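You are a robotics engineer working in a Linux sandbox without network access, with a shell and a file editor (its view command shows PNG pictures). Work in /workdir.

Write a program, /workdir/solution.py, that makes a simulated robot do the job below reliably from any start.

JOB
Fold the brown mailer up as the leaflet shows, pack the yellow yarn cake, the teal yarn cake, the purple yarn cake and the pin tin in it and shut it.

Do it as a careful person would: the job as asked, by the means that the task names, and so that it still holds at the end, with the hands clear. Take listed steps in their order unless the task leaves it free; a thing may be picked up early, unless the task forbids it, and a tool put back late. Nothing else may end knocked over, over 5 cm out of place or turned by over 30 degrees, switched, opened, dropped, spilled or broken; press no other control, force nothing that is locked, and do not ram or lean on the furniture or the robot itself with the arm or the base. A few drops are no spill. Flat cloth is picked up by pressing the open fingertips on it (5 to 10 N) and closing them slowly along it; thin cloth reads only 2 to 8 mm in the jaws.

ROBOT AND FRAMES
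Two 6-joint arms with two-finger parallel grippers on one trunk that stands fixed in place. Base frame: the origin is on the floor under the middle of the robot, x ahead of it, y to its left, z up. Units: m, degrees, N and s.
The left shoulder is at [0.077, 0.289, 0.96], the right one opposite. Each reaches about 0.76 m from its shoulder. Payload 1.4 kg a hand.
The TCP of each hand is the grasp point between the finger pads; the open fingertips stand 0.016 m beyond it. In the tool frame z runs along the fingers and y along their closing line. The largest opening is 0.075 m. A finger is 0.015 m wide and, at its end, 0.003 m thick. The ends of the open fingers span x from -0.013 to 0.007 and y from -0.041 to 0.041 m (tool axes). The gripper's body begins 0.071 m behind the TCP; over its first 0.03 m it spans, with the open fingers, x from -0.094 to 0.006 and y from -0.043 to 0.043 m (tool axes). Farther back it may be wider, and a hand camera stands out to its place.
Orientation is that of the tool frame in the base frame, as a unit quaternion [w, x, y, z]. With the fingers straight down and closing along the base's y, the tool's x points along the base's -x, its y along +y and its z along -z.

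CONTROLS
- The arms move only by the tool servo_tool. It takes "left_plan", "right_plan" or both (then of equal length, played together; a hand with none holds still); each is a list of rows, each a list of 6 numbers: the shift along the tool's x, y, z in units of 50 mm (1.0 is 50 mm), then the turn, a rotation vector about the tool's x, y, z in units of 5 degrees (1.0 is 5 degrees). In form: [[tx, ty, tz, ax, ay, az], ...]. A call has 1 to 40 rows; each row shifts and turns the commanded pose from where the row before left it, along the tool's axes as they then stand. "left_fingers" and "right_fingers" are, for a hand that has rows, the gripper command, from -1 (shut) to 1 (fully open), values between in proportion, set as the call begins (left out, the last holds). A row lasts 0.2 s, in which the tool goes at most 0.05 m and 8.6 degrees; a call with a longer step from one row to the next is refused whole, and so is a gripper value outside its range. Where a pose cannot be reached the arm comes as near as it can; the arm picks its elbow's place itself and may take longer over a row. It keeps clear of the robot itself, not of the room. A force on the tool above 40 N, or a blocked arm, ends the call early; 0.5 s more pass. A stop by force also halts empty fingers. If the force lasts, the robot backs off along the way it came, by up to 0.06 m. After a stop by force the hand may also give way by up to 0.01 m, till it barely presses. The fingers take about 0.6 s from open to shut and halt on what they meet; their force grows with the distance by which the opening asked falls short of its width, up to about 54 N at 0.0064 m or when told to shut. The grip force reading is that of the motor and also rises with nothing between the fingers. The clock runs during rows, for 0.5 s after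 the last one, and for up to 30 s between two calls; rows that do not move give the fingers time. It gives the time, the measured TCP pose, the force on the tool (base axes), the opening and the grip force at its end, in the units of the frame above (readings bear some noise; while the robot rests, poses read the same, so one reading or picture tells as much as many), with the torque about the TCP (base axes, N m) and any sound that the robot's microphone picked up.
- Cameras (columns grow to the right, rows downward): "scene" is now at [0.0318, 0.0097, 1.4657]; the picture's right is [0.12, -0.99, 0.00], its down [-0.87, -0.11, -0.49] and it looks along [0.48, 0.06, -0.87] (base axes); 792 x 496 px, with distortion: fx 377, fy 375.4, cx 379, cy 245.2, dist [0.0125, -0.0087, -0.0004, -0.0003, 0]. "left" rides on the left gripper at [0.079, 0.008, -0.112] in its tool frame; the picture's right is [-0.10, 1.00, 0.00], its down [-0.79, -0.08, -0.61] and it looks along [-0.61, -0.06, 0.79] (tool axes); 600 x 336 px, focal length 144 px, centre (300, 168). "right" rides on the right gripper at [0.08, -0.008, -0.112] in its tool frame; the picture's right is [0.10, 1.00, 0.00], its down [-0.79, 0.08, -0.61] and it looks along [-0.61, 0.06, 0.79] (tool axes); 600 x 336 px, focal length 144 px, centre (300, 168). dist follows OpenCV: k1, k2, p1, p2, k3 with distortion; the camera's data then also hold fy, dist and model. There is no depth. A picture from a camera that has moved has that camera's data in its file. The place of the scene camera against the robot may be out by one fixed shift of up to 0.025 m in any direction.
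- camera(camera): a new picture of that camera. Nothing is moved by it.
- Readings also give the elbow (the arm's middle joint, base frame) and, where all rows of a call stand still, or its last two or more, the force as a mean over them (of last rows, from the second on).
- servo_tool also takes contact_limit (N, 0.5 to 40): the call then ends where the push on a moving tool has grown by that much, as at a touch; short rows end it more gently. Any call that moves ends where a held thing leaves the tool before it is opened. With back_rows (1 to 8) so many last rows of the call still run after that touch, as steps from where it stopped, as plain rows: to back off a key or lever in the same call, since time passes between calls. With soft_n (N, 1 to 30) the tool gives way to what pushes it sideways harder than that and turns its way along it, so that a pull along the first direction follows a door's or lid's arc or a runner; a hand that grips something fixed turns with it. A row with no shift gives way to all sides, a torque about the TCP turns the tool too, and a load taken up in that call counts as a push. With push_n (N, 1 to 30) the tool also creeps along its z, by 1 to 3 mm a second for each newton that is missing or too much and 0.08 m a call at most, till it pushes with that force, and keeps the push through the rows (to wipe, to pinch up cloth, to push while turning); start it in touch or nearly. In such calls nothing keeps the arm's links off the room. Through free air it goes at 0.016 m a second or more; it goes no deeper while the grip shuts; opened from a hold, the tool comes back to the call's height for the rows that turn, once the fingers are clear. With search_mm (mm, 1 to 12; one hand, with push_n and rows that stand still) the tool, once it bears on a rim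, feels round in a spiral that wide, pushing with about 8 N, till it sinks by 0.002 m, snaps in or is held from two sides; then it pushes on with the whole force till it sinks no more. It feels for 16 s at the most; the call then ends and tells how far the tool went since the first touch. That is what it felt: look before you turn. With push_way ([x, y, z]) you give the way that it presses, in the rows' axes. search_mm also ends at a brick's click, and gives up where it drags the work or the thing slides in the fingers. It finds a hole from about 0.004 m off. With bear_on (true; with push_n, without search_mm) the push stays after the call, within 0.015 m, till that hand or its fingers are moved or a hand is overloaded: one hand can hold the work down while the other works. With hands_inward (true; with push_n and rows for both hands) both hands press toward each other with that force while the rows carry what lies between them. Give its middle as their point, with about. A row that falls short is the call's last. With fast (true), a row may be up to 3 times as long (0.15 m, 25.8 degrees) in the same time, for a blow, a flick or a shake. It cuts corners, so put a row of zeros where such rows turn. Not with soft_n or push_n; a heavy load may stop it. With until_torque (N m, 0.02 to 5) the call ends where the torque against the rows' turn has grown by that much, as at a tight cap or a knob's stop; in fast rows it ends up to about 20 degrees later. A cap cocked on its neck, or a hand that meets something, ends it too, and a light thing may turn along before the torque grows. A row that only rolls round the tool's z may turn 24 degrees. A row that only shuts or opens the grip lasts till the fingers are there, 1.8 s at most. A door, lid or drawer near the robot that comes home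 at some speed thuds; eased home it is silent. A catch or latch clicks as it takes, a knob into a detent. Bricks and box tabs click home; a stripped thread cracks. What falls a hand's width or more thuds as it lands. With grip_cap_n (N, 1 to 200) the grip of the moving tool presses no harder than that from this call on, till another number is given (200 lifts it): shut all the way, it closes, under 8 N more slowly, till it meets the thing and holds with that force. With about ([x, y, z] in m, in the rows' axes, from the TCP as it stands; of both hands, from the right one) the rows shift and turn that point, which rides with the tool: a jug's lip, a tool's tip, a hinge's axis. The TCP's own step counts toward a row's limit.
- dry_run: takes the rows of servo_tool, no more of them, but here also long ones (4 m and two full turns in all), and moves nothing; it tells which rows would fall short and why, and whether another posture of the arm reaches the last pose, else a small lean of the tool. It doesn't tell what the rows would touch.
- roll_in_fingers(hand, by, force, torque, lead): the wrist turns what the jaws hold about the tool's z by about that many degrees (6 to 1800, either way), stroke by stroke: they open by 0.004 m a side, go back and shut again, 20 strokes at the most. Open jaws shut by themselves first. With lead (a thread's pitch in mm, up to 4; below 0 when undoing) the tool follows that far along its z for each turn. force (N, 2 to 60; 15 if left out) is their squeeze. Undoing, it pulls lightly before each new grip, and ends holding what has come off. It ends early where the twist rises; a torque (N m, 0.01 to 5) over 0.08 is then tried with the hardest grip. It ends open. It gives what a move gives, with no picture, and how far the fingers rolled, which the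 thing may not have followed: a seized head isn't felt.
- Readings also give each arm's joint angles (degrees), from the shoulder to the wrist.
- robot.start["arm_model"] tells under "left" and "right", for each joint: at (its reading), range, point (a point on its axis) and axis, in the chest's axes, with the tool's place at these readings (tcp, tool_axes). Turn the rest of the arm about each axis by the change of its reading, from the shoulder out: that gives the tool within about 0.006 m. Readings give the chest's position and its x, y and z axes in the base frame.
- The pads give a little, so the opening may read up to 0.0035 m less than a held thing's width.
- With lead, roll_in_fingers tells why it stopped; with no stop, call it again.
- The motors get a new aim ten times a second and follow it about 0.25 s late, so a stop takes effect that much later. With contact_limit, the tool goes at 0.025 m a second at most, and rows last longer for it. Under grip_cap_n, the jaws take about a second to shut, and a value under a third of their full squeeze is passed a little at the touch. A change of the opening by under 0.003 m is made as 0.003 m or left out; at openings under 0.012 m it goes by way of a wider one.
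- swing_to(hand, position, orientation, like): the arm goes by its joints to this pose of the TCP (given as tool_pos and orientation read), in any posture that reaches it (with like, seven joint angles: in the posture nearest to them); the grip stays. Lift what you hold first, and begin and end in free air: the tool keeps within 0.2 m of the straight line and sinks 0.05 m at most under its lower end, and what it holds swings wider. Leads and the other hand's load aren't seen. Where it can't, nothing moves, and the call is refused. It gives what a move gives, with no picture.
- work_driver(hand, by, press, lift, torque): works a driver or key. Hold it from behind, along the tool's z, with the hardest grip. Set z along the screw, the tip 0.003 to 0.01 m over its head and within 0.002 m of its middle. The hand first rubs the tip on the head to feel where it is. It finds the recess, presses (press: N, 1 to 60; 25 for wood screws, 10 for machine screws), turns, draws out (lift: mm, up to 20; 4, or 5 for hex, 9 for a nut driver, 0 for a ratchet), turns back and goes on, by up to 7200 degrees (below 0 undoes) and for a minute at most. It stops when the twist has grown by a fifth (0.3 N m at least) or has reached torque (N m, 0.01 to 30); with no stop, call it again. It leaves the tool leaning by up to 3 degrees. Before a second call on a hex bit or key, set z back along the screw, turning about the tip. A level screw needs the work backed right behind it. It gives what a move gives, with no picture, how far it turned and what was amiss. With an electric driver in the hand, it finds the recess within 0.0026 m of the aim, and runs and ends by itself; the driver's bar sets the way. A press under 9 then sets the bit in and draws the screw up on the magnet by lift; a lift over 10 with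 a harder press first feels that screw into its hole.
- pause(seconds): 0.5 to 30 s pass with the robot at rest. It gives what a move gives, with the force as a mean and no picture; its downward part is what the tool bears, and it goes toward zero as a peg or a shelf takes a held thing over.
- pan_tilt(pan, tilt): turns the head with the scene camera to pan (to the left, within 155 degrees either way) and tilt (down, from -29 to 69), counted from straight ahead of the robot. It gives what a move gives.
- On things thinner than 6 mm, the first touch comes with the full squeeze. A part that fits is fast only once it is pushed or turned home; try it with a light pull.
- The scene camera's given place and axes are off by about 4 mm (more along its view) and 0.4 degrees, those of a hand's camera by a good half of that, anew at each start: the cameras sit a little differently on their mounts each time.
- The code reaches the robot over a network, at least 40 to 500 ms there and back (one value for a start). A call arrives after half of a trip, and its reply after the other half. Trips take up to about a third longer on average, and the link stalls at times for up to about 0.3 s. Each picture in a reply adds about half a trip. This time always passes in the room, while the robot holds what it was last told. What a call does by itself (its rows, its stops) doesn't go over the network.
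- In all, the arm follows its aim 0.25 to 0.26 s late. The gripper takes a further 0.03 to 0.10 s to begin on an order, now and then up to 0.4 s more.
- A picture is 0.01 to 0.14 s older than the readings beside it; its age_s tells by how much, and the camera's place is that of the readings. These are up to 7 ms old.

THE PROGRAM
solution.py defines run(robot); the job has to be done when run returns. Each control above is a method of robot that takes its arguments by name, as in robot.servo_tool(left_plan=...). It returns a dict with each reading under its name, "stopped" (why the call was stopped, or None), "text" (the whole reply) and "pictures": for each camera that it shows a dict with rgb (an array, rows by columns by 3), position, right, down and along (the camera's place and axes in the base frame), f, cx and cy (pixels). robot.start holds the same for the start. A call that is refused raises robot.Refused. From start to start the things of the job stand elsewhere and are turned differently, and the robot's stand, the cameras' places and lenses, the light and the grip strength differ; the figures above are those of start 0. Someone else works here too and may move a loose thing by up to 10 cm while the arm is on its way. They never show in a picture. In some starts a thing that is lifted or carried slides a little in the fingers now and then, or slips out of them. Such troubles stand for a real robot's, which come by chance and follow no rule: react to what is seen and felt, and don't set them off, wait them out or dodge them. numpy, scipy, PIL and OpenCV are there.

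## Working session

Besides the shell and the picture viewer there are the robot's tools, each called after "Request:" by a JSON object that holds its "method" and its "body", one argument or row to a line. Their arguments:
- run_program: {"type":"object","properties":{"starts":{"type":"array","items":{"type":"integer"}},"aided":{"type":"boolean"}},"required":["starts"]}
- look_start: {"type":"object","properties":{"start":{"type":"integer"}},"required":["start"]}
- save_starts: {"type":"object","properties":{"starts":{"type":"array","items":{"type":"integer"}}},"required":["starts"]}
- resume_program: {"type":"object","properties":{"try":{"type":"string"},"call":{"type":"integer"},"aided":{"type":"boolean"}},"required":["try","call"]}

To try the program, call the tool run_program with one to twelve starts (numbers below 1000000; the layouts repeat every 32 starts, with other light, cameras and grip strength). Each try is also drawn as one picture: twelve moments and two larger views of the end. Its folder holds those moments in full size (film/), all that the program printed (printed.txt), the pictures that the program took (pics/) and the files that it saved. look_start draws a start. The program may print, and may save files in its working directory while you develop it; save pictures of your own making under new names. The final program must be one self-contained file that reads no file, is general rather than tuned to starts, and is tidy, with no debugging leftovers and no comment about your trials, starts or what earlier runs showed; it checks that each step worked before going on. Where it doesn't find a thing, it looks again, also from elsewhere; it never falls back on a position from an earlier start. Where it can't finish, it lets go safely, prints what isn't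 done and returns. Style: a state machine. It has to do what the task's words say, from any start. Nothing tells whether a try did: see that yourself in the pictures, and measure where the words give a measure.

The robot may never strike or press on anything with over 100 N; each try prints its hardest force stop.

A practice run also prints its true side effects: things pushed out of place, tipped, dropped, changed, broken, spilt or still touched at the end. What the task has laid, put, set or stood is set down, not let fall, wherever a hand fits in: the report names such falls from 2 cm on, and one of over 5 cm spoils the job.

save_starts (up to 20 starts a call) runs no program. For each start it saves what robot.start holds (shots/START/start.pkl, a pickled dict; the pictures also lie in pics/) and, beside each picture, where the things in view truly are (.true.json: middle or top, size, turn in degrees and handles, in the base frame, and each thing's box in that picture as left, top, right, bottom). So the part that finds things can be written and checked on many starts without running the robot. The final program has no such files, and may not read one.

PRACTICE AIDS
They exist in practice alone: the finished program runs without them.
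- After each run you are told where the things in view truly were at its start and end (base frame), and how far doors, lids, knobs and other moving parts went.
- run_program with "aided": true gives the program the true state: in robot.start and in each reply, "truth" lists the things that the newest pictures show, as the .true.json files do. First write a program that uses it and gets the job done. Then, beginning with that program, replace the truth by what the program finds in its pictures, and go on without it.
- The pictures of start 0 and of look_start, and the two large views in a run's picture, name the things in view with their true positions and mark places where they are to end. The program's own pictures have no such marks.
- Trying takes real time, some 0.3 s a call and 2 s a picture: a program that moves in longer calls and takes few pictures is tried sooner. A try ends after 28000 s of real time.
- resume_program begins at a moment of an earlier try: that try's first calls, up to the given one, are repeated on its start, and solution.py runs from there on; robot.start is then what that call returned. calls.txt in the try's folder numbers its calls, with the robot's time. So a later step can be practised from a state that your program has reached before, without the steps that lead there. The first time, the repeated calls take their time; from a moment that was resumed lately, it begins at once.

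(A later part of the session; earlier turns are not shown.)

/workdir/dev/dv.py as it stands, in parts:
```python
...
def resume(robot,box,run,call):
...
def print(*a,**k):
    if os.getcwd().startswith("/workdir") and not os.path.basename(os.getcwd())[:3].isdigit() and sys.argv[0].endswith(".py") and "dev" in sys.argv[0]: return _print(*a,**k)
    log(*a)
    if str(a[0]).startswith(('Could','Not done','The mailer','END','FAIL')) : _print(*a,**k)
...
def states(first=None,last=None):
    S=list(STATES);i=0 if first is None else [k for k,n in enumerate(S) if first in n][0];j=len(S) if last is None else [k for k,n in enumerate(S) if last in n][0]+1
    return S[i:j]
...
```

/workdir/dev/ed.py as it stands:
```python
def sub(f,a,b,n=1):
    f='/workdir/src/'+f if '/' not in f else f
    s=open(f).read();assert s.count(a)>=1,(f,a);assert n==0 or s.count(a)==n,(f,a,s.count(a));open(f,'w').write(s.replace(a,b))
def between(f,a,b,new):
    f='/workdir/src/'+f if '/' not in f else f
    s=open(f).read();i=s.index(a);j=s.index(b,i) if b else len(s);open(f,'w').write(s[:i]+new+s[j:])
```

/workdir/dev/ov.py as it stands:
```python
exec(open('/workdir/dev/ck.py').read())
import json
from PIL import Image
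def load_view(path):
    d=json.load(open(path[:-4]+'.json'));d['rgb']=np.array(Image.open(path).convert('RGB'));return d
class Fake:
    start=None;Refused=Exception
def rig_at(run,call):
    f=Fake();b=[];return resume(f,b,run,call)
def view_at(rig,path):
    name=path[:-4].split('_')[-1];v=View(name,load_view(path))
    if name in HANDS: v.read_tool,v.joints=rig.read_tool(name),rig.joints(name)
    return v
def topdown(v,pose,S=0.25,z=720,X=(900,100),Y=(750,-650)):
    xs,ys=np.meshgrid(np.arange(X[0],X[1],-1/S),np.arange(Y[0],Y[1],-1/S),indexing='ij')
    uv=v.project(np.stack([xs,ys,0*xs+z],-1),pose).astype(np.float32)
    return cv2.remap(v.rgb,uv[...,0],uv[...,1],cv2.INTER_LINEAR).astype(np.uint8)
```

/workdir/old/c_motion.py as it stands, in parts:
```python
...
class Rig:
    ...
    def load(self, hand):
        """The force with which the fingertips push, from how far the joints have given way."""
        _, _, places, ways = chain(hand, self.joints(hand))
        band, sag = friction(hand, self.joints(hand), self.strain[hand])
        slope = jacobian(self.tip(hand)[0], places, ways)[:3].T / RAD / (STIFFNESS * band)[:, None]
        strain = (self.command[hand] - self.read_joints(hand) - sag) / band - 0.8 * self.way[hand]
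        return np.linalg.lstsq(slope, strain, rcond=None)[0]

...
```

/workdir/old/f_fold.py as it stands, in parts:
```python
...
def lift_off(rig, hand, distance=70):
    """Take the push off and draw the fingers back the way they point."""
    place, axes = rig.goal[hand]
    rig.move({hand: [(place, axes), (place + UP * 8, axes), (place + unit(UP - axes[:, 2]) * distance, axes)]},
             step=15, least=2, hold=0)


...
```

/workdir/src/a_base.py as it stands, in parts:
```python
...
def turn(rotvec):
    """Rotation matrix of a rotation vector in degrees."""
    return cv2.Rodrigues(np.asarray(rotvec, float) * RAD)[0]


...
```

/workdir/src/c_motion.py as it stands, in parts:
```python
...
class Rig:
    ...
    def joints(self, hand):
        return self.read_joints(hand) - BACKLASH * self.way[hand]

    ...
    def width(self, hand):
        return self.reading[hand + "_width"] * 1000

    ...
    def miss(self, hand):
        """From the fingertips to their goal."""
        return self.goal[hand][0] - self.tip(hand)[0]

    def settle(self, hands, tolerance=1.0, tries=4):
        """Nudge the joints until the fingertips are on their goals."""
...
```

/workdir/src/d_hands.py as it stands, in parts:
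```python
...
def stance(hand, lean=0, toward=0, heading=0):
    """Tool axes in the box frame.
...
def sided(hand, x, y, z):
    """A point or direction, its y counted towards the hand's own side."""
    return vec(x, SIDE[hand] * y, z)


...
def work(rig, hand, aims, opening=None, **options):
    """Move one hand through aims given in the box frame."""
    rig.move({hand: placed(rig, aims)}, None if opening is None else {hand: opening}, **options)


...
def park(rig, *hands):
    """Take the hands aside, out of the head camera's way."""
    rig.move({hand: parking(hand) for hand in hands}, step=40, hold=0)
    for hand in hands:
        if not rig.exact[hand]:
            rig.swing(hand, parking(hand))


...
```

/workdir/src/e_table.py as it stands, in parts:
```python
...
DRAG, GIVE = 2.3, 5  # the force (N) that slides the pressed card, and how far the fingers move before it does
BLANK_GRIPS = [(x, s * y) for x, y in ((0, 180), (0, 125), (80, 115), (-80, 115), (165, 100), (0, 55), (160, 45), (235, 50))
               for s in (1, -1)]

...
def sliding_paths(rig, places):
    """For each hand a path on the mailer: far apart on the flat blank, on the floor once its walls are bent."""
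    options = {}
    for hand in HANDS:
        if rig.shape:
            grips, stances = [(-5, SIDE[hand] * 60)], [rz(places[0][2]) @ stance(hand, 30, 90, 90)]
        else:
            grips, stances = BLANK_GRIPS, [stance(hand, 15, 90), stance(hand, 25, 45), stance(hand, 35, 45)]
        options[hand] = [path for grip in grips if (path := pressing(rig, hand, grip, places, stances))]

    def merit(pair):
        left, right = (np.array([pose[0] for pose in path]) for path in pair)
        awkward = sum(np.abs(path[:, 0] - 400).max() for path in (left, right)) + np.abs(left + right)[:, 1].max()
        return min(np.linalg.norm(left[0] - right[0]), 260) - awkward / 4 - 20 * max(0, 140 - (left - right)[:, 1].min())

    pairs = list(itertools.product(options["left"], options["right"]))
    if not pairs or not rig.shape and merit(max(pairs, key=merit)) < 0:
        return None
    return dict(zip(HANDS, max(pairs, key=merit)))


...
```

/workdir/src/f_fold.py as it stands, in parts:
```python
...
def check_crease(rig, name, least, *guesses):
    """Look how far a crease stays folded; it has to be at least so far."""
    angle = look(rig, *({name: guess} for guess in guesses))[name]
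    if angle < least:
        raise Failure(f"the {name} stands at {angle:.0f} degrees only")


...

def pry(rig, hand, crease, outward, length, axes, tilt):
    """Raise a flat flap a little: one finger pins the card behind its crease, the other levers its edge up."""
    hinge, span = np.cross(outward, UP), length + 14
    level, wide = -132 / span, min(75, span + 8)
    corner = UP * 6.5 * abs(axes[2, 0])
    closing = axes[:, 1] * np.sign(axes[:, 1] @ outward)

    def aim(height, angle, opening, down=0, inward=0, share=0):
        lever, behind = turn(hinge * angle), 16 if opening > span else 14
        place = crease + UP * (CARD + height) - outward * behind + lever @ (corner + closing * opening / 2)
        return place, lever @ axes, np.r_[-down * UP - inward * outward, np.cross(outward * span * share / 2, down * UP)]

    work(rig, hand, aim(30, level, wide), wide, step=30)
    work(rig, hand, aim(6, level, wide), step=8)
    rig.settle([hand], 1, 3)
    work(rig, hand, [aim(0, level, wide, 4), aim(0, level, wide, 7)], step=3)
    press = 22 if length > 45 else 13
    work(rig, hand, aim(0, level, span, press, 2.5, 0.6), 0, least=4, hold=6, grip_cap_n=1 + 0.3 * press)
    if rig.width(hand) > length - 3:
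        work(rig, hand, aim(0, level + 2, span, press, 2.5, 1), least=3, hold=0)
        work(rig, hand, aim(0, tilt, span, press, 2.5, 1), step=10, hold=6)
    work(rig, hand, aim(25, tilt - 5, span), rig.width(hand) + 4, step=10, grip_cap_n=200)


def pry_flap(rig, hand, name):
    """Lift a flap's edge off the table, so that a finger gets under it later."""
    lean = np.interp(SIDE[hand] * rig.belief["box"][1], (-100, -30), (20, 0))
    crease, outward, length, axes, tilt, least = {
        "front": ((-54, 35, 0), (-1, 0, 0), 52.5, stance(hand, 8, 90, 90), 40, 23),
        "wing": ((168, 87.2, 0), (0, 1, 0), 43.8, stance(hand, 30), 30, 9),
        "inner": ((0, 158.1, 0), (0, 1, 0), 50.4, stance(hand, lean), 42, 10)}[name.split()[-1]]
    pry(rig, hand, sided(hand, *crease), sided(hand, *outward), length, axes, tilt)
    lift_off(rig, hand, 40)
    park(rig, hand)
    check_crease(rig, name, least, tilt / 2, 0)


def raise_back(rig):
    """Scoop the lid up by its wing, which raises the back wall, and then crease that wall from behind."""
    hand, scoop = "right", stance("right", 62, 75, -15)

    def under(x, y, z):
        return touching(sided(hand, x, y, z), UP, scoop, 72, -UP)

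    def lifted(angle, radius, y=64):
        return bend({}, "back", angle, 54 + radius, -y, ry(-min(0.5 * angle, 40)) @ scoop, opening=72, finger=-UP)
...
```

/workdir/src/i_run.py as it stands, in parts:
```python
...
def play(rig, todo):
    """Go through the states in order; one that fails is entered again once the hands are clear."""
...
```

```bash
cd /workdir; cat runs/103_start66/log.txt | cut -c1-260 | tail -32; cat > dev/t10.py <<'EOF'
exec(open('/workdir/dev/ov.py').read())
run=sys.argv[1];a,b=int(sys.argv[2]),int(sys.argv[3])
S=pickle.load(open(f'runs/{run}/states.pkl','rb'))
for c in range(a,b+1):
    if c not in S: continue
    r=rig_at(run,c);o,F=r.belief.box()
    print(c,*[f"{h[0]}{F.T@(r.tip(h)[0]-o)} m{F.T@r.miss(h) if r.goal[h] else ''} F{F.T@r.push[h][:3]} ft{vec(*r.reading[h+'_ft_force'])} w{r.width(h):.1f} q{np.round(r.joints(h))}" for h in HANDS if r.tip(h)[0][2]<900])
EOF
python3 dev/t10.py 103_start66 145 172
```

```text
  [34] box[289. -13. -10.] e[14.2  0.5 -0.3]
  [41] took teal yarn cake right w40.9 at [ 398.7 -252.1] e [12.7 -0.1]
  [47] box[289. -13. -10.] e[14.2  0.5 -0.3]
  [53] took teal yarn cake left w40.9 at [401.2  18.8] e [13.2 -3.2]
  [59] box[289. -13. -10.] e[14.2  0.6 -0.3]
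  [63] took yellow yarn cake right w40.9 at [ 315.9 -300.7] e [11.9  0.3]
  [69] box[289. -13. -10.] e[14.2  0.6 -0.3]
  [69] slide [303.2 -12.4 -10.3] [390. -20.   0.]
  [78] box[366. -20.  -2.] e[14.3  0.6  0.4]
  [78] slide [380.3 -19.4  -1.6] [390. -20.   0.]
  [87] box[373. -21.   0.] e[13.5  0.9 -0.1]
[87] t181 >> gauge the arms at the work place
  [88] box[373. -21.   0.] e[13.5  0.8 -0.1]
  [115] box[373. -21.   0.] e[13.2  0.7 -0.1]
  [116] box[373. -21.   0.] e[13.2  0.7 -0.1]
[117] t238 >> lift the front edge
  [130] box[367. -20.  -1.] e[13.3  0.5  0.3]
Could not lift the front edge: the front stands at -1 degrees only
  [131] box[367. -20.  -1.] e[13.3  0.5  0.3] Rfe:0/3
[131] t269 >> lift the front edge
  [144] box[366. -19.  -1.] e[13.9  0.   0.1] front:?/14
Could not lift the front edge: the front stands at 14 degrees only
  [145] box[366. -19.  -1.] e[13.9  0.   0.1]
  [145] slide [379.9 -19.   -0.9] [390. -20.   0.]
   ![151] stopped in row 4 (left hand): the force on the tool passed its limit at 40 N (the readings are from after the stop); the commanded pose is now the measured one ['stopped in row 4 (left hand): the force on the tool passed its limit at 40 N (the readin
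Could not lift the front edge: stopped in row 4 (left hand): the force on the tool passed its limit at 40 N (the readings are from after the stop); the commanded pose is now the measured one
  [162] box[378. -21.  -1.] e[13.7  0.1  0.2]
[162] t337 >> lift the front edge
   ![171] stopped in row 9 (right hand): the force on the tool passed its limit at 40 N (the readings are from after the stop); the commanded pose is now the measured one ['stopped in row 9 (right hand): the force on the tool passed its limit at 40 N (the read
Could not lift the front edge: stopped in row 9 (right hand): the force on the tool passed its limit at 40 N (the readings are from after the stop); the commanded pose is now the measured one
Not done: lift the front edge; lift the lid's edge; lift the right edge; lift the left edge; raise the back wall; raise the front wall; crease the front wall; fold the right ears in; fold the left ears in; raise the left wall; raise the right wall; roll the ri
END call 176
145
146 l[-5.2 60.8 55.6] m[ 0.2 -0.8  0.7] F[0. 0. 0.] ft[-2.2  3.1  1.8] w0.0 q[ 32.  34. 109.  26.  64. -57.] r[ -6.9 -58.2  55.6] m[ 1.9 -1.8  0.7] F[0. 0. 0.] ft[-4.  -2.5  1.3] w0.0 q[ 30.  28. 117.  22.  64. -59.]
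147 l[-7.4 64.4  5.6] m[ 2.4 -4.4  0.6] F[ 0.  0. -8.] ft[1.1 1.2 9.5] w0.0 q[ 32.  41. 110.  18.  64. -57.] r[-11.3 -62.9   4. ] m[6.3 2.9 2.2] F[ 0.  0. -8.] ft[0.2 2.4 8.5] w0.0 q[ 29.  36. 119.  13.  64. -59.]
148 l[-0.5 61.8  5.7] m[ 2.8 -2.6  0.5] F[ 2.3 -0.2 -8. ] ft[-7.2  1.3  9.8] w0.0 q[ 32.  42. 108.  20.  64. -57.] r[ -3.2 -64.7   4.1] m[5.9 4.  2.2] F[ 2.3 -0.2 -8. ] ft[-6.  -0.4  7.6] w0.0 q[ 28.  37. 117.  14.  64. -60.]
149 l[-0.2 62.   5.4] m[ 4.7 -2.9  0.9] F[ 2.3 -0.2 -8. ] ft[-5.7  2.   9.5] w0.0 q[ 32.  42. 108.  20.  64. -57.] r[ -2.7 -64.7   3.8] m[8.1 3.8 2.5] F[ 2.3 -0.1 -8. ] ft[-8.1  0.2  9.5] w0.0 q[ 28.  37. 117.  15.  64. -60.]
150 l[-0.  62.   5.4] m[ 6.8 -3.2  0.9] F[ 2.4 -0.1 -8. ] ft[-6.7  1.3 11. ] w0.0 q[ 31.  42. 108.  20.  63. -57.] r[ -2.5 -64.8   3.5] m[10.7  3.7  2.8] F[ 2.4 -0.1 -8. ] ft[-8.6 -0.9 10.9] w0.0 q[ 28.  38. 116.  16.  64. -60.]
   ![0] stopped in row 4 (left hand): the force on the tool passed its limit at 40 N (the readings are from after the stop); the commanded pose is now the measured one ['stopped in row 4 (left hand): the force on the tool passed its limit at 40 N (the readings are from after the stop); the commanded pose is now the measured one']
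151 l[ 0.1 60.5  6.3] m[0. 0. 0.] F[ 2.7 -0.  -8. ] ft[-0.7  1.   0.3] w9.9 q[ 31.  42. 107.  20.  63. -57.] r[ -0.5 -63.9   4.5] m[11.5  2.6  1.7] F[ 2.6 -0.  -8. ] ft[1.  0.3 0.6] w0.0 q[ 28.  38. 115.  16.  63. -60.]
152 l[ 2.4 61.3  6.4] m[-2.4 -0.9 -0.1] F[0. 0. 0.] ft[ 0.3  0.7 -2.9] w0.0 q[ 31.  42. 107.  20.  63. -57.] r[ -0.6 -63.8   4.6] m[11.6  2.4  1.6] F[ 2.6 -0.  -8. ] ft[-0.1  0.7  0.1] w0.0 q[ 28.  38. 115.  16.  63. -60.]
153 l[ 1.6 61.3  7.2] m[-1.6 -0.8 -0.9] F[0. 0. 0.] ft[ 2.3  0.1 -2.9] w29.9 q[ 31.  42. 107.  21.  63. -57.] r[ -0.6 -63.8   4.6] m[11.6  2.4  1.6] F[ 2.6 -0.  -8. ] ft[0.3 0.4 0.5] w0.0 q[ 28.  38. 115.  16.  63. -60.]
154 l[ 4.6 76.4 75.8] m[-3.6  2.1 -1.8] F[0. 0. 0.] ft[ 0.4 -0.5 -1.9] w29.9 q[ 29.  32. 106.  32.  63. -59.] r[ -0.6 -63.8   4.7] m[11.6  2.4  1.5] F[ 2.6 -0.  -8. ] ft[ 0.5 -0.8  1. ] w0.0 q[ 28.  38. 115.  16.  63. -60.]
156 r[ -0.7 -63.8   4.7] m[0. 0. 0.] F[ 2.6 -0.  -8. ] ft[0.5 0.7 0.7] w0.0 q[ 28.  38. 115.  16.  63. -60.]
157 r[ -0.1 -63.6   4.4] m[-0.6 -0.2  0.3] F[0. 0. 0.] ft[ 1.4 -0.2 -3. ] w0.0 q[ 28.  38. 115.  16.  64. -60.]
158 r[ -1.2 -63.2   5.2] m[ 0.5 -0.6 -0.5] F[0. 0. 0.] ft[ 0.  -0.1 -2.6] w20.0 q[ 28.  38. 115.  16.  63. -60.]
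159 r[  3.8 -80.1  74.1] m[-3.3 -1.4 -1.7] F[0. 0. 0.] ft[-0.9  0.5 -2.3] w20.0 q[ 25.  27. 113.  30.  63. -63.]
161
162
163 r[-76.3 -33.3  29. ] m[ 1.  -1.7  3.6] F[0. 0. 0.] ft[-1.9 -2.7  1.4] w74.4 q[ 48.  34. 112.  29.  86. -44.]
164 r[-75.9 -33.5   7.6] m[ 0.6 -1.5  1. ] F[0. 0. 0.] ft[-0.2  0.7  1.8] w74.4 q[ 48.  37. 113.  25.  86. -44.]
167 r[-75.2 -35.3   8.4] m[-0.   0.3  0.2] F[0. 0. 0.] ft[-0.5 -0.4 -1.4] w74.4 q[ 48.  37. 113.  25.  86. -44.]
168 r[-77.  -36.5   0.5] m[1.8 1.5 2.2] F[ 0.  0. -7.] ft[ 0.4 -0.1 10.2] w74.4 q[ 48.  38. 113.  25.  86. -45.]
169 r[-77.  -36.1   0.1] m[3.7 1.1 2.7] F[  2.5  -0.  -22. ] ft[-3.6  0.1 22.2] w57.2 q[ 48.  38. 113.  24.  85. -45.]
170 r[-79.  -35.9   1.2] m[5.8 0.9 2.7] F[  2.5  -0.  -22. ] ft[-3.   0.  21.8] w51.9 q[ 47.  39. 111.  27.  83. -46.]
   ![0] stopped in row 9 (right hand): the force on the tool passed its limit at 40 N (the readings are from after the stop); the commanded pose is now the measured one ['stopped in row 9 (right hand): the force on the tool passed its limit at 40 N (the readings are from after the stop); the commanded pose is now the measured one']
171 r[-74.7 -34.1  14.8] m[0. 0. 0.] F[  2.5  -0.  -22. ] ft[4.3 2.8 3.3] w47.3 q[ 38.  58.  78.  66.  66. -57.]
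172 r[-75.  -34.   15.7] m[ 0.3 -0.2 -0.9] F[0. 0. 0.] ft[ 1.  -0.4 -0.3] w47.1 q[ 38.  57.  78.  66.  66. -56.]
```

```bash
cd /workdir; ls runs/103_start66 runs/103_start66/film; sed -n '146,153p;168,173p' runs/103_start66/calls.txt | cut -c1-420; cat runs/103_start66/printed.txt | tail -5 | cut -c1-300; python3 - <<'EOF'
import pickle
S=pickle.load(open('/workdir/runs/103_start66/states.pkl','rb'))
for c in (151,171):
    d=pickle.loads(S[c])[3]
    print(d['reading']['text'][:900])
EOF
```

```text
runs/103_start66:
calls.txt
film
film.png
log.txt
pics
printed.txt
solution.py
states.pkl

runs/103_start66/film:
00_0s.png
01_31s.png
02_59s.png
03_85s.png
04_104s.png
05_141s.png
06_171s.png
07_218s.png
08_240s.png
09_300s.png
10_336s.png
11_368s.png
146 306.1 s servo_tool
147 308.8 s servo_tool
148 310.4 s servo_tool
149 312.1 s servo_tool
150 313.8 s servo_tool
151 315.2 s servo_tool
152 316.9 s servo_tool
153 318.6 s servo_tool
168 350.2 s servo_tool
169 353.1 s servo_tool
170 354.5 s servo_tool
171 357.1 s servo_tool
172 358.8 s servo_tool
173 360.5 s servo_tool
Could not lift the front edge: the front stands at 14 degrees only
Could not lift the front edge: stopped in row 4 (left hand): the force on the tool passed its limit at 40 N (the readings are from after the stop); the commanded pose is now the measured one
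Could not lift the front edge: stopped in row 9 (right hand): the force on the tool passed its limit at 40 N (the readings are from after the stop); the commanded pose is now the measured one
Not done: lift the front edge; lift the lid's edge; lift the right edge; lift the left edge; raise the back wall; raise the front wall; crease the front wall; fold the right ears in; fold the left ears in; raise the left wall; raise the right wall; roll the right wall over; roll the left wall over; 
END call 176
time: 315.2
left_tool_pos: [0.3736, 0.0589, 0.7357]
left_orientation: [0.137, 0.687, 0.682, -0.211]
left_ft_force: [-0.7, 1.0, 0.3]
left_wrist_torque: [-0.02, -0.03, 0.03]
left_width: 0.0099
left_finger_force: 0.0
left_joint angles: [31.2, 42.4, 0.0, 107.0, 20.4, 62.7, -56.7]
left_elbow: [0.2292, 0.1971, 1.1549]
right_tool_pos: [0.368, -0.093, 0.737]
right_orientation: [-0.151, 0.688, -0.683, -0.194]
right_ft_force: [1.0, 0.3, 0.6]
right_wrist_torque: [0.04, 0.0, 0.04]
right_width: 0.0
right_finger_force: 41.6
right_joint angles: [27.8, 37.9, 0.0, 115.3, 16.1, 63.5, -60.1]
right_elbow: [0.221, -0.2151, 1.1679]
left joints allow a turn about the tool's z of: [60.0, -180.0]
right joints allow a turn about the tool's z of: [190.0, -50.0]
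chest position: [-0.0001, -0.0001, 0.9599]
chest axes: [[1.0, 0.0, 0.0], [0.0, 1.0, 0.0], [0.0, 0.0, 1.0]]
head pan, tilt: [0.0, 62.0]
stops so far: 1, the
time: 357.1
left_tool_pos: [0.2702, 0.3964, 0.9647]
left_orientation: [-0.007, 0.008, 1.0, -0.009]
left_ft_force: [0.4, 1.1, -0.8]
left_wrist_torque: [-0.01, -0.02, 0.02]
left_width: 0.0299
left_finger_force: 0.1
left_joint angles: [-21.1, 1.1, 0.0, 107.2, 72.9, 89.2, -22.0]
left_elbow: [0.083, 0.3091, 1.2239]
right_tool_pos: [0.3133, -0.0592, 0.7535]
right_orientation: [-0.145, -0.678, 0.682, 0.235]
right_ft_force: [4.3, 2.8, 3.3]
right_wrist_torque: [-0.07, -0.21, 0.04]
right_width: 0.0473
right_finger_force: 4.8
right_joint angles: [37.7, 57.6, 0.0, 77.8, 65.9, 65.5, -56.7]
right_elbow: [0.252, -0.1511, 1.1009]
right joints allow a turn about the tool's z of: [180.0, -60.0]
chest position: [-0.0001, -0.0001, 0.9599]
chest axes: [[1.0, 0.0, 0.0001], [0.0, 1.0, 0.0], [-0.0001, 0.0, 1.0]]
head pan, tilt: [0.0, 62.0]
stops so far: 2, the hardest at 40 N
stopped in row 9 (right hand): the 
```

```bash
cd /workdir; python3 - <<'EOF'
import pickle
S=pickle.load(open('/workdir/runs/103_start66/states.pkl','rb'))
for c in (151,171):
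    d=pickle.loads(S[c])[3]
    print(d['reading']['text'][850:1500]);print('--')
EOF
grep -h "force on the tool" runs/*/log.txt runs/*/printed.txt 2>/dev/null | cut -c1-100 | sort | uniq -c | sort -rn | head -20; grep -l "force on the tool" runs/*/printed.txt runs/*/log.txt
```

```text
]
head pan, tilt: [0.0, 62.0]
stops so far: 1, the hardest at 40 N
stopped in row 4 (left hand): the force on the tool passed its limit at 40 N (the readings are from after the stop); the commanded pose is now the measured one
--
ardest at 40 N
stopped in row 9 (right hand): the force on the tool passed its limit at 40 N (the readings are from after the stop); the commanded pose is now the measured one
--
      2 Could not lift the front edge: stopped in row 9 (right hand): the force on the tool passed its limit
      2 Could not lift the front edge: stopped in row 4 (left hand): the force on the tool passed its limit 
      1    ![43] stopped in row 2 (left hand): the force on the tool passed its limit at 40 N (the readings 
      1    ![388] stopped in row 1 (right hand): the force on the tool passed its limit at 40 N (the reading
      1    ![171] stopped in row 9 (right hand): the force on the tool passed its limit at 40 N (the reading
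      1    ![151] stopped in row 4 (left hand): the force on the tool passed its limit at 40 N (the readings
runs/017_start12/printed.txt
runs/070_start12/printed.txt
runs/103_start66/printed.txt
runs/103_start66/log.txt
```

```bash
cd /workdir; python3 - <<'EOF'
exec(open('/workdir/dev/ed.py').read())
between('src/f_fold.py','def pry(rig','def raise_back','''def pry(rig, hand, crease, outward, length, axes, tilt):
    """Raise a flap a little: one finger pins the card at its crease, the other levers its edge up."""
    hinge, span, press = np.cross(outward, UP), length + 3, 19
    level, wide = -132 / span, span + 10
    corner = UP * 6.5 * abs(axes[2, 0])
    closing = axes[:, 1] * np.sign(axes[:, 1] @ outward)

    def aim(height, angle, opening, down=0, share=0):
        lever, behind = turn(hinge * angle), 5 if opening > span else 3
        place = crease + UP * (CARD + height) - outward * behind + lever @ (corner + closing * opening / 2)
        force = -down * (UP + 0.2 * outward * bool(share))
        return place, lever @ axes, np.r_[force, np.cross(outward * span * share / 2, down * UP)]

    work(rig, hand, aim(35, level, wide), wide, step=30)
    work(rig, hand, aim(6, level, wide), step=8)
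    rig.settle([hand], 1, 3)
    work(rig, hand, [aim(0, level, wide, 4), aim(0, level, wide, 7)], step=3)
    work(rig, hand, aim(0, level, span, press, 0.6), 0, least=4, hold=6, grip_cap_n=8)
    work(rig, hand, aim(0, level + 2, span, press, 1), least=3, hold=0)
    work(rig, hand, aim(0, tilt, span, press, 1), step=8, hold=6)
    work(rig, hand, aim(25, tilt - 5, span), rig.width(hand) + 4, step=10, grip_cap_n=200)


def pry_flap(rig, hand, name):
    """Lift a flap's edge off the table, so that a finger gets under it later."""
    lean = np.interp(SIDE[hand] * rig.belief["box"][1], (-100, -30), (20, 0))
    crease, outward, length, axes, tilts, least = {
        "front": ((-54, 35, 0), (-1, 0, 0), 52.5, stance(hand, 0, 90, 90), (34, 38), 20),
        "wing": ((168, 87.2, 0), (0, 1, 0), 43.8, stance(hand, 30), (32,), 9),
        "inner": ((0, 158.1, 0), (0, 1, 0), 50.4, stance(hand, lean), (42,), 9)}[name.split()[-1]]
    for tilt in tilts:
        pry(rig, hand, sided(hand, *crease), sided(hand, *outward), length, axes, tilt)
    lift_off(rig, hand, 40)
    park(rig, hand)
    check_crease(rig, name, least, sum(tilts) / 2.5, 0)


''')
sub('src/e_table.py','''BLANK_GRIPS = [(x, s * y) for x, y in ((0, 180), (0, 125), (80, 115), (-80, 115), (165, 100), (0, 55), (160, 45), (235, 50))
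               for s in (1, -1)]''','''INNER_GRIPS = [(x, s * y) for x, y in ((0, 125), (80, 115), (0, 55), (160, 45), (235, 50)) for s in (1, -1)]
EDGE_GRIPS = [(x, s * y) for x, y in ((0, 180), (-80, 115), (165, 100)) for s in (1, -1)]''')
sub('src/e_table.py','''    """For each hand a path on the mailer: far apart on the flat blank, on the floor once its walls are bent."""
    options = {}
    for hand in HANDS:
        if rig.shape:
            grips, stances = [(-5, SIDE[hand] * 60)], [rz(places[0][2]) @ stance(hand, 30, 90, 90)]
        else:
            grips, stances = BLANK_GRIPS, [stance(hand, 15, 90), stance(hand, 25, 45), stance(hand, 35, 45)]
''','''    """For each hand a path on the mailer: far apart on the blank, on the floor once the back wall stands."""
    options, walled = {}, rig.shape.get("back", 0) > 10
    for hand in HANDS:
        if walled:
            grips, stances = [(-5, SIDE[hand] * 66)], [rz(places[0][2]) @ stance(hand, 33, 90, 90)]
        else:
            grips = INNER_GRIPS + ([] if rig.shape else EDGE_GRIPS)
            stances = stance(hand, 15, 90), stance(hand, 25, 45), stance(hand, 35, 45)
''')
sub('src/e_table.py','if not pairs or not rig.shape and merit','if not pairs or not walled and merit')
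EOF
cat > solution.py <<'EOF'
exec(open('/workdir/dev/dv.py').read())
@dev
def run(robot,box):
    rig=resume(robot,box,'103_start66',117)
    play(rig,states('lift the front'))
EOF
```

```text
(no output)
```

Request:
{"method": "resume_program", "body": {
  "try": "103_start66",
  "call": 117,
  "aided": true
}}

```text
start 66: the program ran to its end; ended at 1543 s after 522 calls; force stops 0; side effects: none; picture: runs/110_start66/film.png
truly, at the start (base frame, m): brown mailer middle [0.289, -0.013, 0.721], turned -100.0 degrees; yellow yarn cake middle [0.304, -0.301, 0.734], turned -123.0 degrees; brown mailer inside top [0.293, -0.014, 0.723], turned -100.0 degrees; teal yarn cake middle [0.386, -0.252, 0.734], turned -30.0 degrees; purple yarn cake middle [0.269, 0.266, 0.734], turned -45.0 degrees; pin tin middle [0.348, 0.351, 0.73], turned 68.0 degrees; brown mailer left wall top middle [0.316, 0.139, 0.721], turned to 0.0 degrees (shut 90.0, open 0.0); brown mailer left inner wall middle [0.322, 0.168, 0.721], turned to 0.0 degrees (shut 90.0, open 0.0); brown mailer right outer wall middle [0.267, -0.136, 0.721], turned to -0.0 degrees (shut 90.0, open 0.0); brown mailer right wall top middle [0.262, -0.166, 0.721], turned to 0.0 degrees (shut 90.0, open 0.0); brown mailer left outer wall middle [0.311, 0.11, 0.721], turned to -0.0 degrees (shut 90.0, open 0.0); brown mailer right back ear middle [0.346, -0.144, 0.721], turned to 0.0 degrees (shut 90.0, open 0.0); brown mailer right inner wall middle [0.256, -0.195, 0.721], turned to 0.0 degrees (shut 90.0, open 0.0); brown mailer left front ear middle [0.232, 0.117, 0.721], turned to -0.0 degrees (shut 90.0, open 0.0); brown mailer right front ear middle [0.19, -0.116, 0.721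], turned to -0.0 degrees (shut 90.0, open 0.0); brown mailer left back ear middle [0.388, 0.089, 0.721], turned to 0.0 degrees (shut 90.0, open 0.0)
truly, at the end (base frame, m): brown mailer middle [0.394, -0.018, 0.721], turned -85.0 degrees; yellow yarn cake middle [0.394, -0.074, 0.737], turned -75.0 degrees; purple yarn cake middle [0.413, -0.036, 0.737], turned -52.0 degrees; leaflet middle [0.61, 0.446, 0.853], turned -83.0 degrees; brown mailer right wall top middle [0.402, -0.113, 0.774], turned to 93.8 degrees (shut 90.0, open 0.0); brown mailer right outer wall middle [0.403, -0.116, 0.748], turned to 89.5 degrees (shut 90.0, open 0.0); brown mailer right inner wall middle [0.402, -0.109, 0.748], turned to 85.5 degrees (shut 90.0, open 0.0); brown mailer left wall top middle [0.386, 0.077, 0.774], turned to 92.0 degrees (shut 90.0, open 0.0); brown mailer left outer wall middle [0.386, 0.08, 0.748], turned to 89.5 degrees (shut 90.0, open 0.0); brown mailer left inner wall middle [0.387, 0.073, 0.748], turned to 87.2 degrees (shut 90.0, open 0.0); brown mailer front wall middle [0.34, -0.023, 0.748], turned to 89.1 degrees (shut 90.0, open 0.0); brown mailer tuck flap middle [0.343, -0.022, 0.747], turned to 88.4 degrees (shut 90.0, open 0.0)
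truly, parts that move: brown mailer left wall top turns from 90 (shut) to 0 (open) degrees: 0 at the start, -0.1 to 94.1 on the way, 92 at the end; brown mailer left inner wall turns from 90 (shut) to 0 (open) degrees: 0 at the start, 0 to 111.9 on the way, 87.2 at the end; brown mailer right outer wall turns from 90 (shut) to 0 (open) degrees: -0 at the start, -0.2 to 90.6 on the way, 89.5 at the end; brown mailer right wall top turns from 90 (shut) to 0 (open) degrees: 0 at the start, -0.1 to 95.1 on the way, 93.8 at the end; brown mailer left outer wall turns from 90 (shut) to 0 (open) degrees: -0 at the start, -0.1 to 90.7 on the way, 89.5 at the end; brown mailer right back ear turns from 90 (shut) to 0 (open) degrees: 0 at the start, -6.4 to 143.3 on the way, 89.5 at the end; brown mailer right inner wall turns from 90 (shut) to 0 (open) degrees: 0 at the start, 0 to 113.4 on the way, 85.5 at the end; brown mailer left front ear turns from 90 (shut) to 0 (open) degrees: -0 at the start, -16.6 to 156.7 on the way, 89.5 at the end
Could not pack the second thing: the pin tin slipped from the fingers
The mailer is folded, packed and shut.
END call 639
```

```bash
cd /workdir; cut -c1-200 runs/110*/log.txt
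```

```text
  [118] box[373. -21.   0.] e[13.2  0.7 -0.1]
[118] t238 >> lift the front edge
  [137] box[376. -19.   0.] e[13.4  0.9 -0.4] front:?/25
  [138] box[376. -19.   0.] e[13.2  0.8 -0.4] Rfe:0/3
[138] t285 >> lift the lid's edge
  [151] box[376. -19.  -1.] e[13.1  0.2  0.3] Rw:?/10
  [152] box[376. -19.  -1.] e[13.1  0.2  0.4]
[152] t316 >> lift the right edge
  [165] box[376. -18.  -1.] e[13.2  0.7  0.3] Ri:19/18
  [166] box[376. -18.  -1.] e[13.2  0.7  0.2]
[166] t345 >> lift the left edge
  [179] box[376. -17.  -1.] e[13.4  0.6  0.3] Li:20/17
  [180] box[376. -17.  -1.] e[13.3  0.6  0.3]
[180] t374 >> raise the back wall
  [196] box[374. -17.  -1.] e[13.1  1.1  0.4] Rw:16/16 back:?/76 lid:?/3 tuck:?/-3
  [197] box[374. -17.  -1.] e[12.9  1.1  0.4]
[197] t439 >> raise the front wall
   ![198] None ["right hand out of reach, approached as far as the arm can: row 17 (row 17: the arm would meet the robot's body; short by 0.004 m and 1.0 degrees)"]
  [208] box[383.  -4.   1.] e[13.1  0.7  0.1] front:?/51 back:?/71
  [209] box[383.  -4.   1.] e[13.4  0.7  0. ]
[209] t471 >> crease the front wall
  [222] box[384.  -4.   2.] e[13.6  0.1 -0.2] Lfe:-5/-2 Lw:0/-3 Rfe:-5/-3 front:?/73
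  [223] box[384.  -4.   2.] e[13.6  0.  -0.1] Lo:0/3
[223] t518 >> fold the right ears in
  [229] box[387.  -5.   2.] e[13.   0.9  0.4] front:86/86 back:72/71
  [247] box[388.  -5.   2.] e[13.5  0.2  0.5] Rfe:91/90 front:?/75 back:?/68 Rbe:?/85
  [248] box[388.  -5.   2.] e[13.4  0.1  0.6]
  [248] tow [401.4  -4.9   2.6] [390. -20.   0.]
  [261] box[377. -20.   0.] e[11.   0.2  0.5] Ro:0/3 Rbe:84/85 Lbe:?/-3
[261] t624 >> fold the left ears in
  [266] box[378. -19.   0.] e[12.7  0.3  0.5] front:86/86 back:69/66 Ro:0/-2 Rw:16/12
  [284] box[378. -18.   0.] e[12.9 -0.1  0.9] Lfe:92/90 Rw:16/16 front:?/76 Lbe:?/84
  [285] box[378. -18.   0.] e[13.1 -0.1  0.8]
[285] t698 >> raise the left wall
  [291] box[379. -18.   0.] e[13.   0.1  0.3] front:87/87 Rw:16/11
  [304] box[380. -17.   0.] e[13.2  0.3  0.4] Lo:46/46 Li:21/21 Ro:1/1 Rw:16/15 front:?/76
  [305] box[380. -17.   0.] e[13.2  0.3  0.4]
[305] t750 >> raise the right wall
  [311] box[380. -18.   1.] e[12.6  0.3 -0. ] front:87/87 lid:-1/1 Lr:1/3 Lbe:84/84
  [324] box[383. -21.   1.] e[13.   1.  -0.3] Ro:50/51 Ri:21/20 front:?/76
  [325] box[383. -21.   1.] e[13.   1.  -0.3]
[325] t804 >> roll the right wall over
  [333] box[383. -21.   2.] e[13.   0.6 -0.1] front:83/76 back:80/79 Lbe:89/90 Lw:0/0
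   ![346] None ['heard: click, click']
  [357] box[381. -20.   2.] e[12.6  0.8  0.7] Lr:1/-1 Ro:90/100 Rr:92/90 Ri:87/90 Rfe:89/100 Rbe:90/99 Rw:11/12 front:?/79 back:?/89 Lbe:?/84
  [358] box[381. -20.   2.] e[12.5  1.   0.7] Lw:0/-3 Ro:90/90 Rfe:89/90 Rbe:90/90 front:?/90
  [358] tow [393.5 -19.    2.7] [403. -20.   0.]
  [373] box[390. -21.   0.] e[13.4  0.6  0. ]
[373] t919 >> roll the left wall over
  [381] box[390. -16.   0.] e[13.1  0.1  0.1] front:90/90 back:91/90
   ![393] None ['heard: click, click']
  [404] box[389. -17.  -1.] e[13.5  0.4  0.4] Lr:92/87 Lfe:90/90 Lo:?/89 Li:?/90 Lbe:?/90
  [405] box[389. -17.  -1.] e[13.5  0.5  0.4] Lr:92/90
[405] t1000 >> pack the first thing
  [411] took teal yarn cake left w40.9 at [435.3 354.2] e [15.3  2.2]
  [421] box[389. -17.  -1.] e[13.4  0.5  0.4]
   packed teal yarn cake [17.4 60.6] (20, 57) [15.  60.3] 0
  [422] box[389. -17.  -1.] e[13.4  0.5  0.4]
[422] t1036 >> pack the second thing
  [429] took pin tin left w33.0 at [362.9 352.1] e [-31.1  33.1]
Could not pack the second thing: the pin tin slipped from the fingers
  [435] box[389. -17.  -1.] e[13.5  0.5  0.4]
  [440] took pin tin left w41.4 at [407.6 320.5] e [13.6  2.5]
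  [446] box[389. -17.  -1.] e[13.4  0.4  0.4]
[446] t1089 >> pack the second thing
  [453] took pin tin left w41.4 at [401.9 347.6] e [13.9  1.6]
  [463] box[384. -16.   0.] e[14.1  1.   0.4]
   packed pin tin [ 0.7 14.5] (-3, 19) [-1. 16.] 0
  [464] box[384. -16.   0.] e[14.2  1.1  0.3]
[464] t1125 >> pack the third thing
  [471] took purple yarn cake left w41.1 at [282.6 266.4] e [13.6  0.4]
  [481] box[384. -16.   0.] e[14.   1.   0.3]
   packed purple yarn cake [ 19.  -20.7] (20, -19) [ 17. -19.] 0
  [482] box[384. -16.   0.] e[14.   1.1  0.3]
[482] t1162 >> pack the fourth thing
  [487] took yellow yarn cake right w40.9 at [ 268.6 -300.9] e [14.6 -0.9]
  [497] box[382. -17.  -1.] e[13.2  1.3  0.1] Lo:90/90 Li:87/90
   packed yellow yarn cake [  0.1 -55.8] (-3, -57) [ -4.1 -54.1] 0
  [498] box[382. -17.  -1.] e[13.2  1.2  0.1]
  [498] tow [395.2 -15.8  -0.9] [403. -20.   0.]
  [512] box[390. -22.   0.] e[12.8  1.2  0.1] Rw:11/10
[512] t1226 >> fold the left wing
  [533] box[403. -17.   0.] e[13.5  0.9 -0.3] Lw:85/85
  [534] box[403. -17.   0.] e[13.6  0.9 -0.3]
  [534] tow [416.6 -16.1  -0.3] [403. -20.   0.]
  [543] box[391. -19.   1.] e[12.7  0.8 -0.2]
[543] t1304 >> fold the right wing
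  [564] box[394. -21.   1.] e[13.2  1.3  0.5] tuck:1/-0 Rw:81/82
  [565] box[394. -21.   1.] e[13.1  1.3  0.5]
[565] t1358 >> fold the tuck flap
  [571] box[394. -19.   1.] e[12.4  0.8  0.6] Ri:90/90
  [590] box[394. -19.   2.] e[13.4  1.3  0.3] tuck:59/63 Rr:89/90
  [593] side {'tuck': (58, 59.0)}
[593] t1432 >> tuck the lid in
  [594] box[394. -19.   2.] e[13.3  1.3  0.3] tuck:?/68
  [597] side {'lid': (3, 1.5), 'tuck': (58, 59.0)}
  [598] box[394. -19.   2.] e[13.5  1.3  0.3] tuck:?/58
  [605] box[394. -21.   2.] e[12.7  1.1  0.5] lid:2/2
   ![615] stopped in row 3 (left hand): the held thing left the tool; the commanded pose is now the measured one ['stopped in row 3 (left hand): the held thing left the tool; the commanded pose is now
  [636] box[394. -18.   5.] e[13.1  0.8  0.2] Lw:89/85 Rr:94/90 Ri:86/90 Rw:89/82 lid:?/88 tuck:?/90
  [639] side {'lid': (90, 91.1), 'tuck': (90, 88.4)}
[639] t1543 >> press the lid shut
The mailer is folded, packed and shut.
END call 639
```

```bash
cd /workdir; ls runs | tail -3; ls runs/110*/film; cat solution.py
```

```text
108_start65
109_start65
110_start66
00_0s.png
01_166s.png
02_471s.png
03_672s.png
04_888s.png
05_1003s.png
06_1126s.png
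07_1196s.png
08_1305s.png
09_1373s.png
10_1456s.png
11_1543s.png
exec(open('/workdir/dev/dv.py').read())
@dev
def run(robot,box):
    rig=resume(robot,box,'103_start66',117)
    play(rig,states('lift the front'))
```

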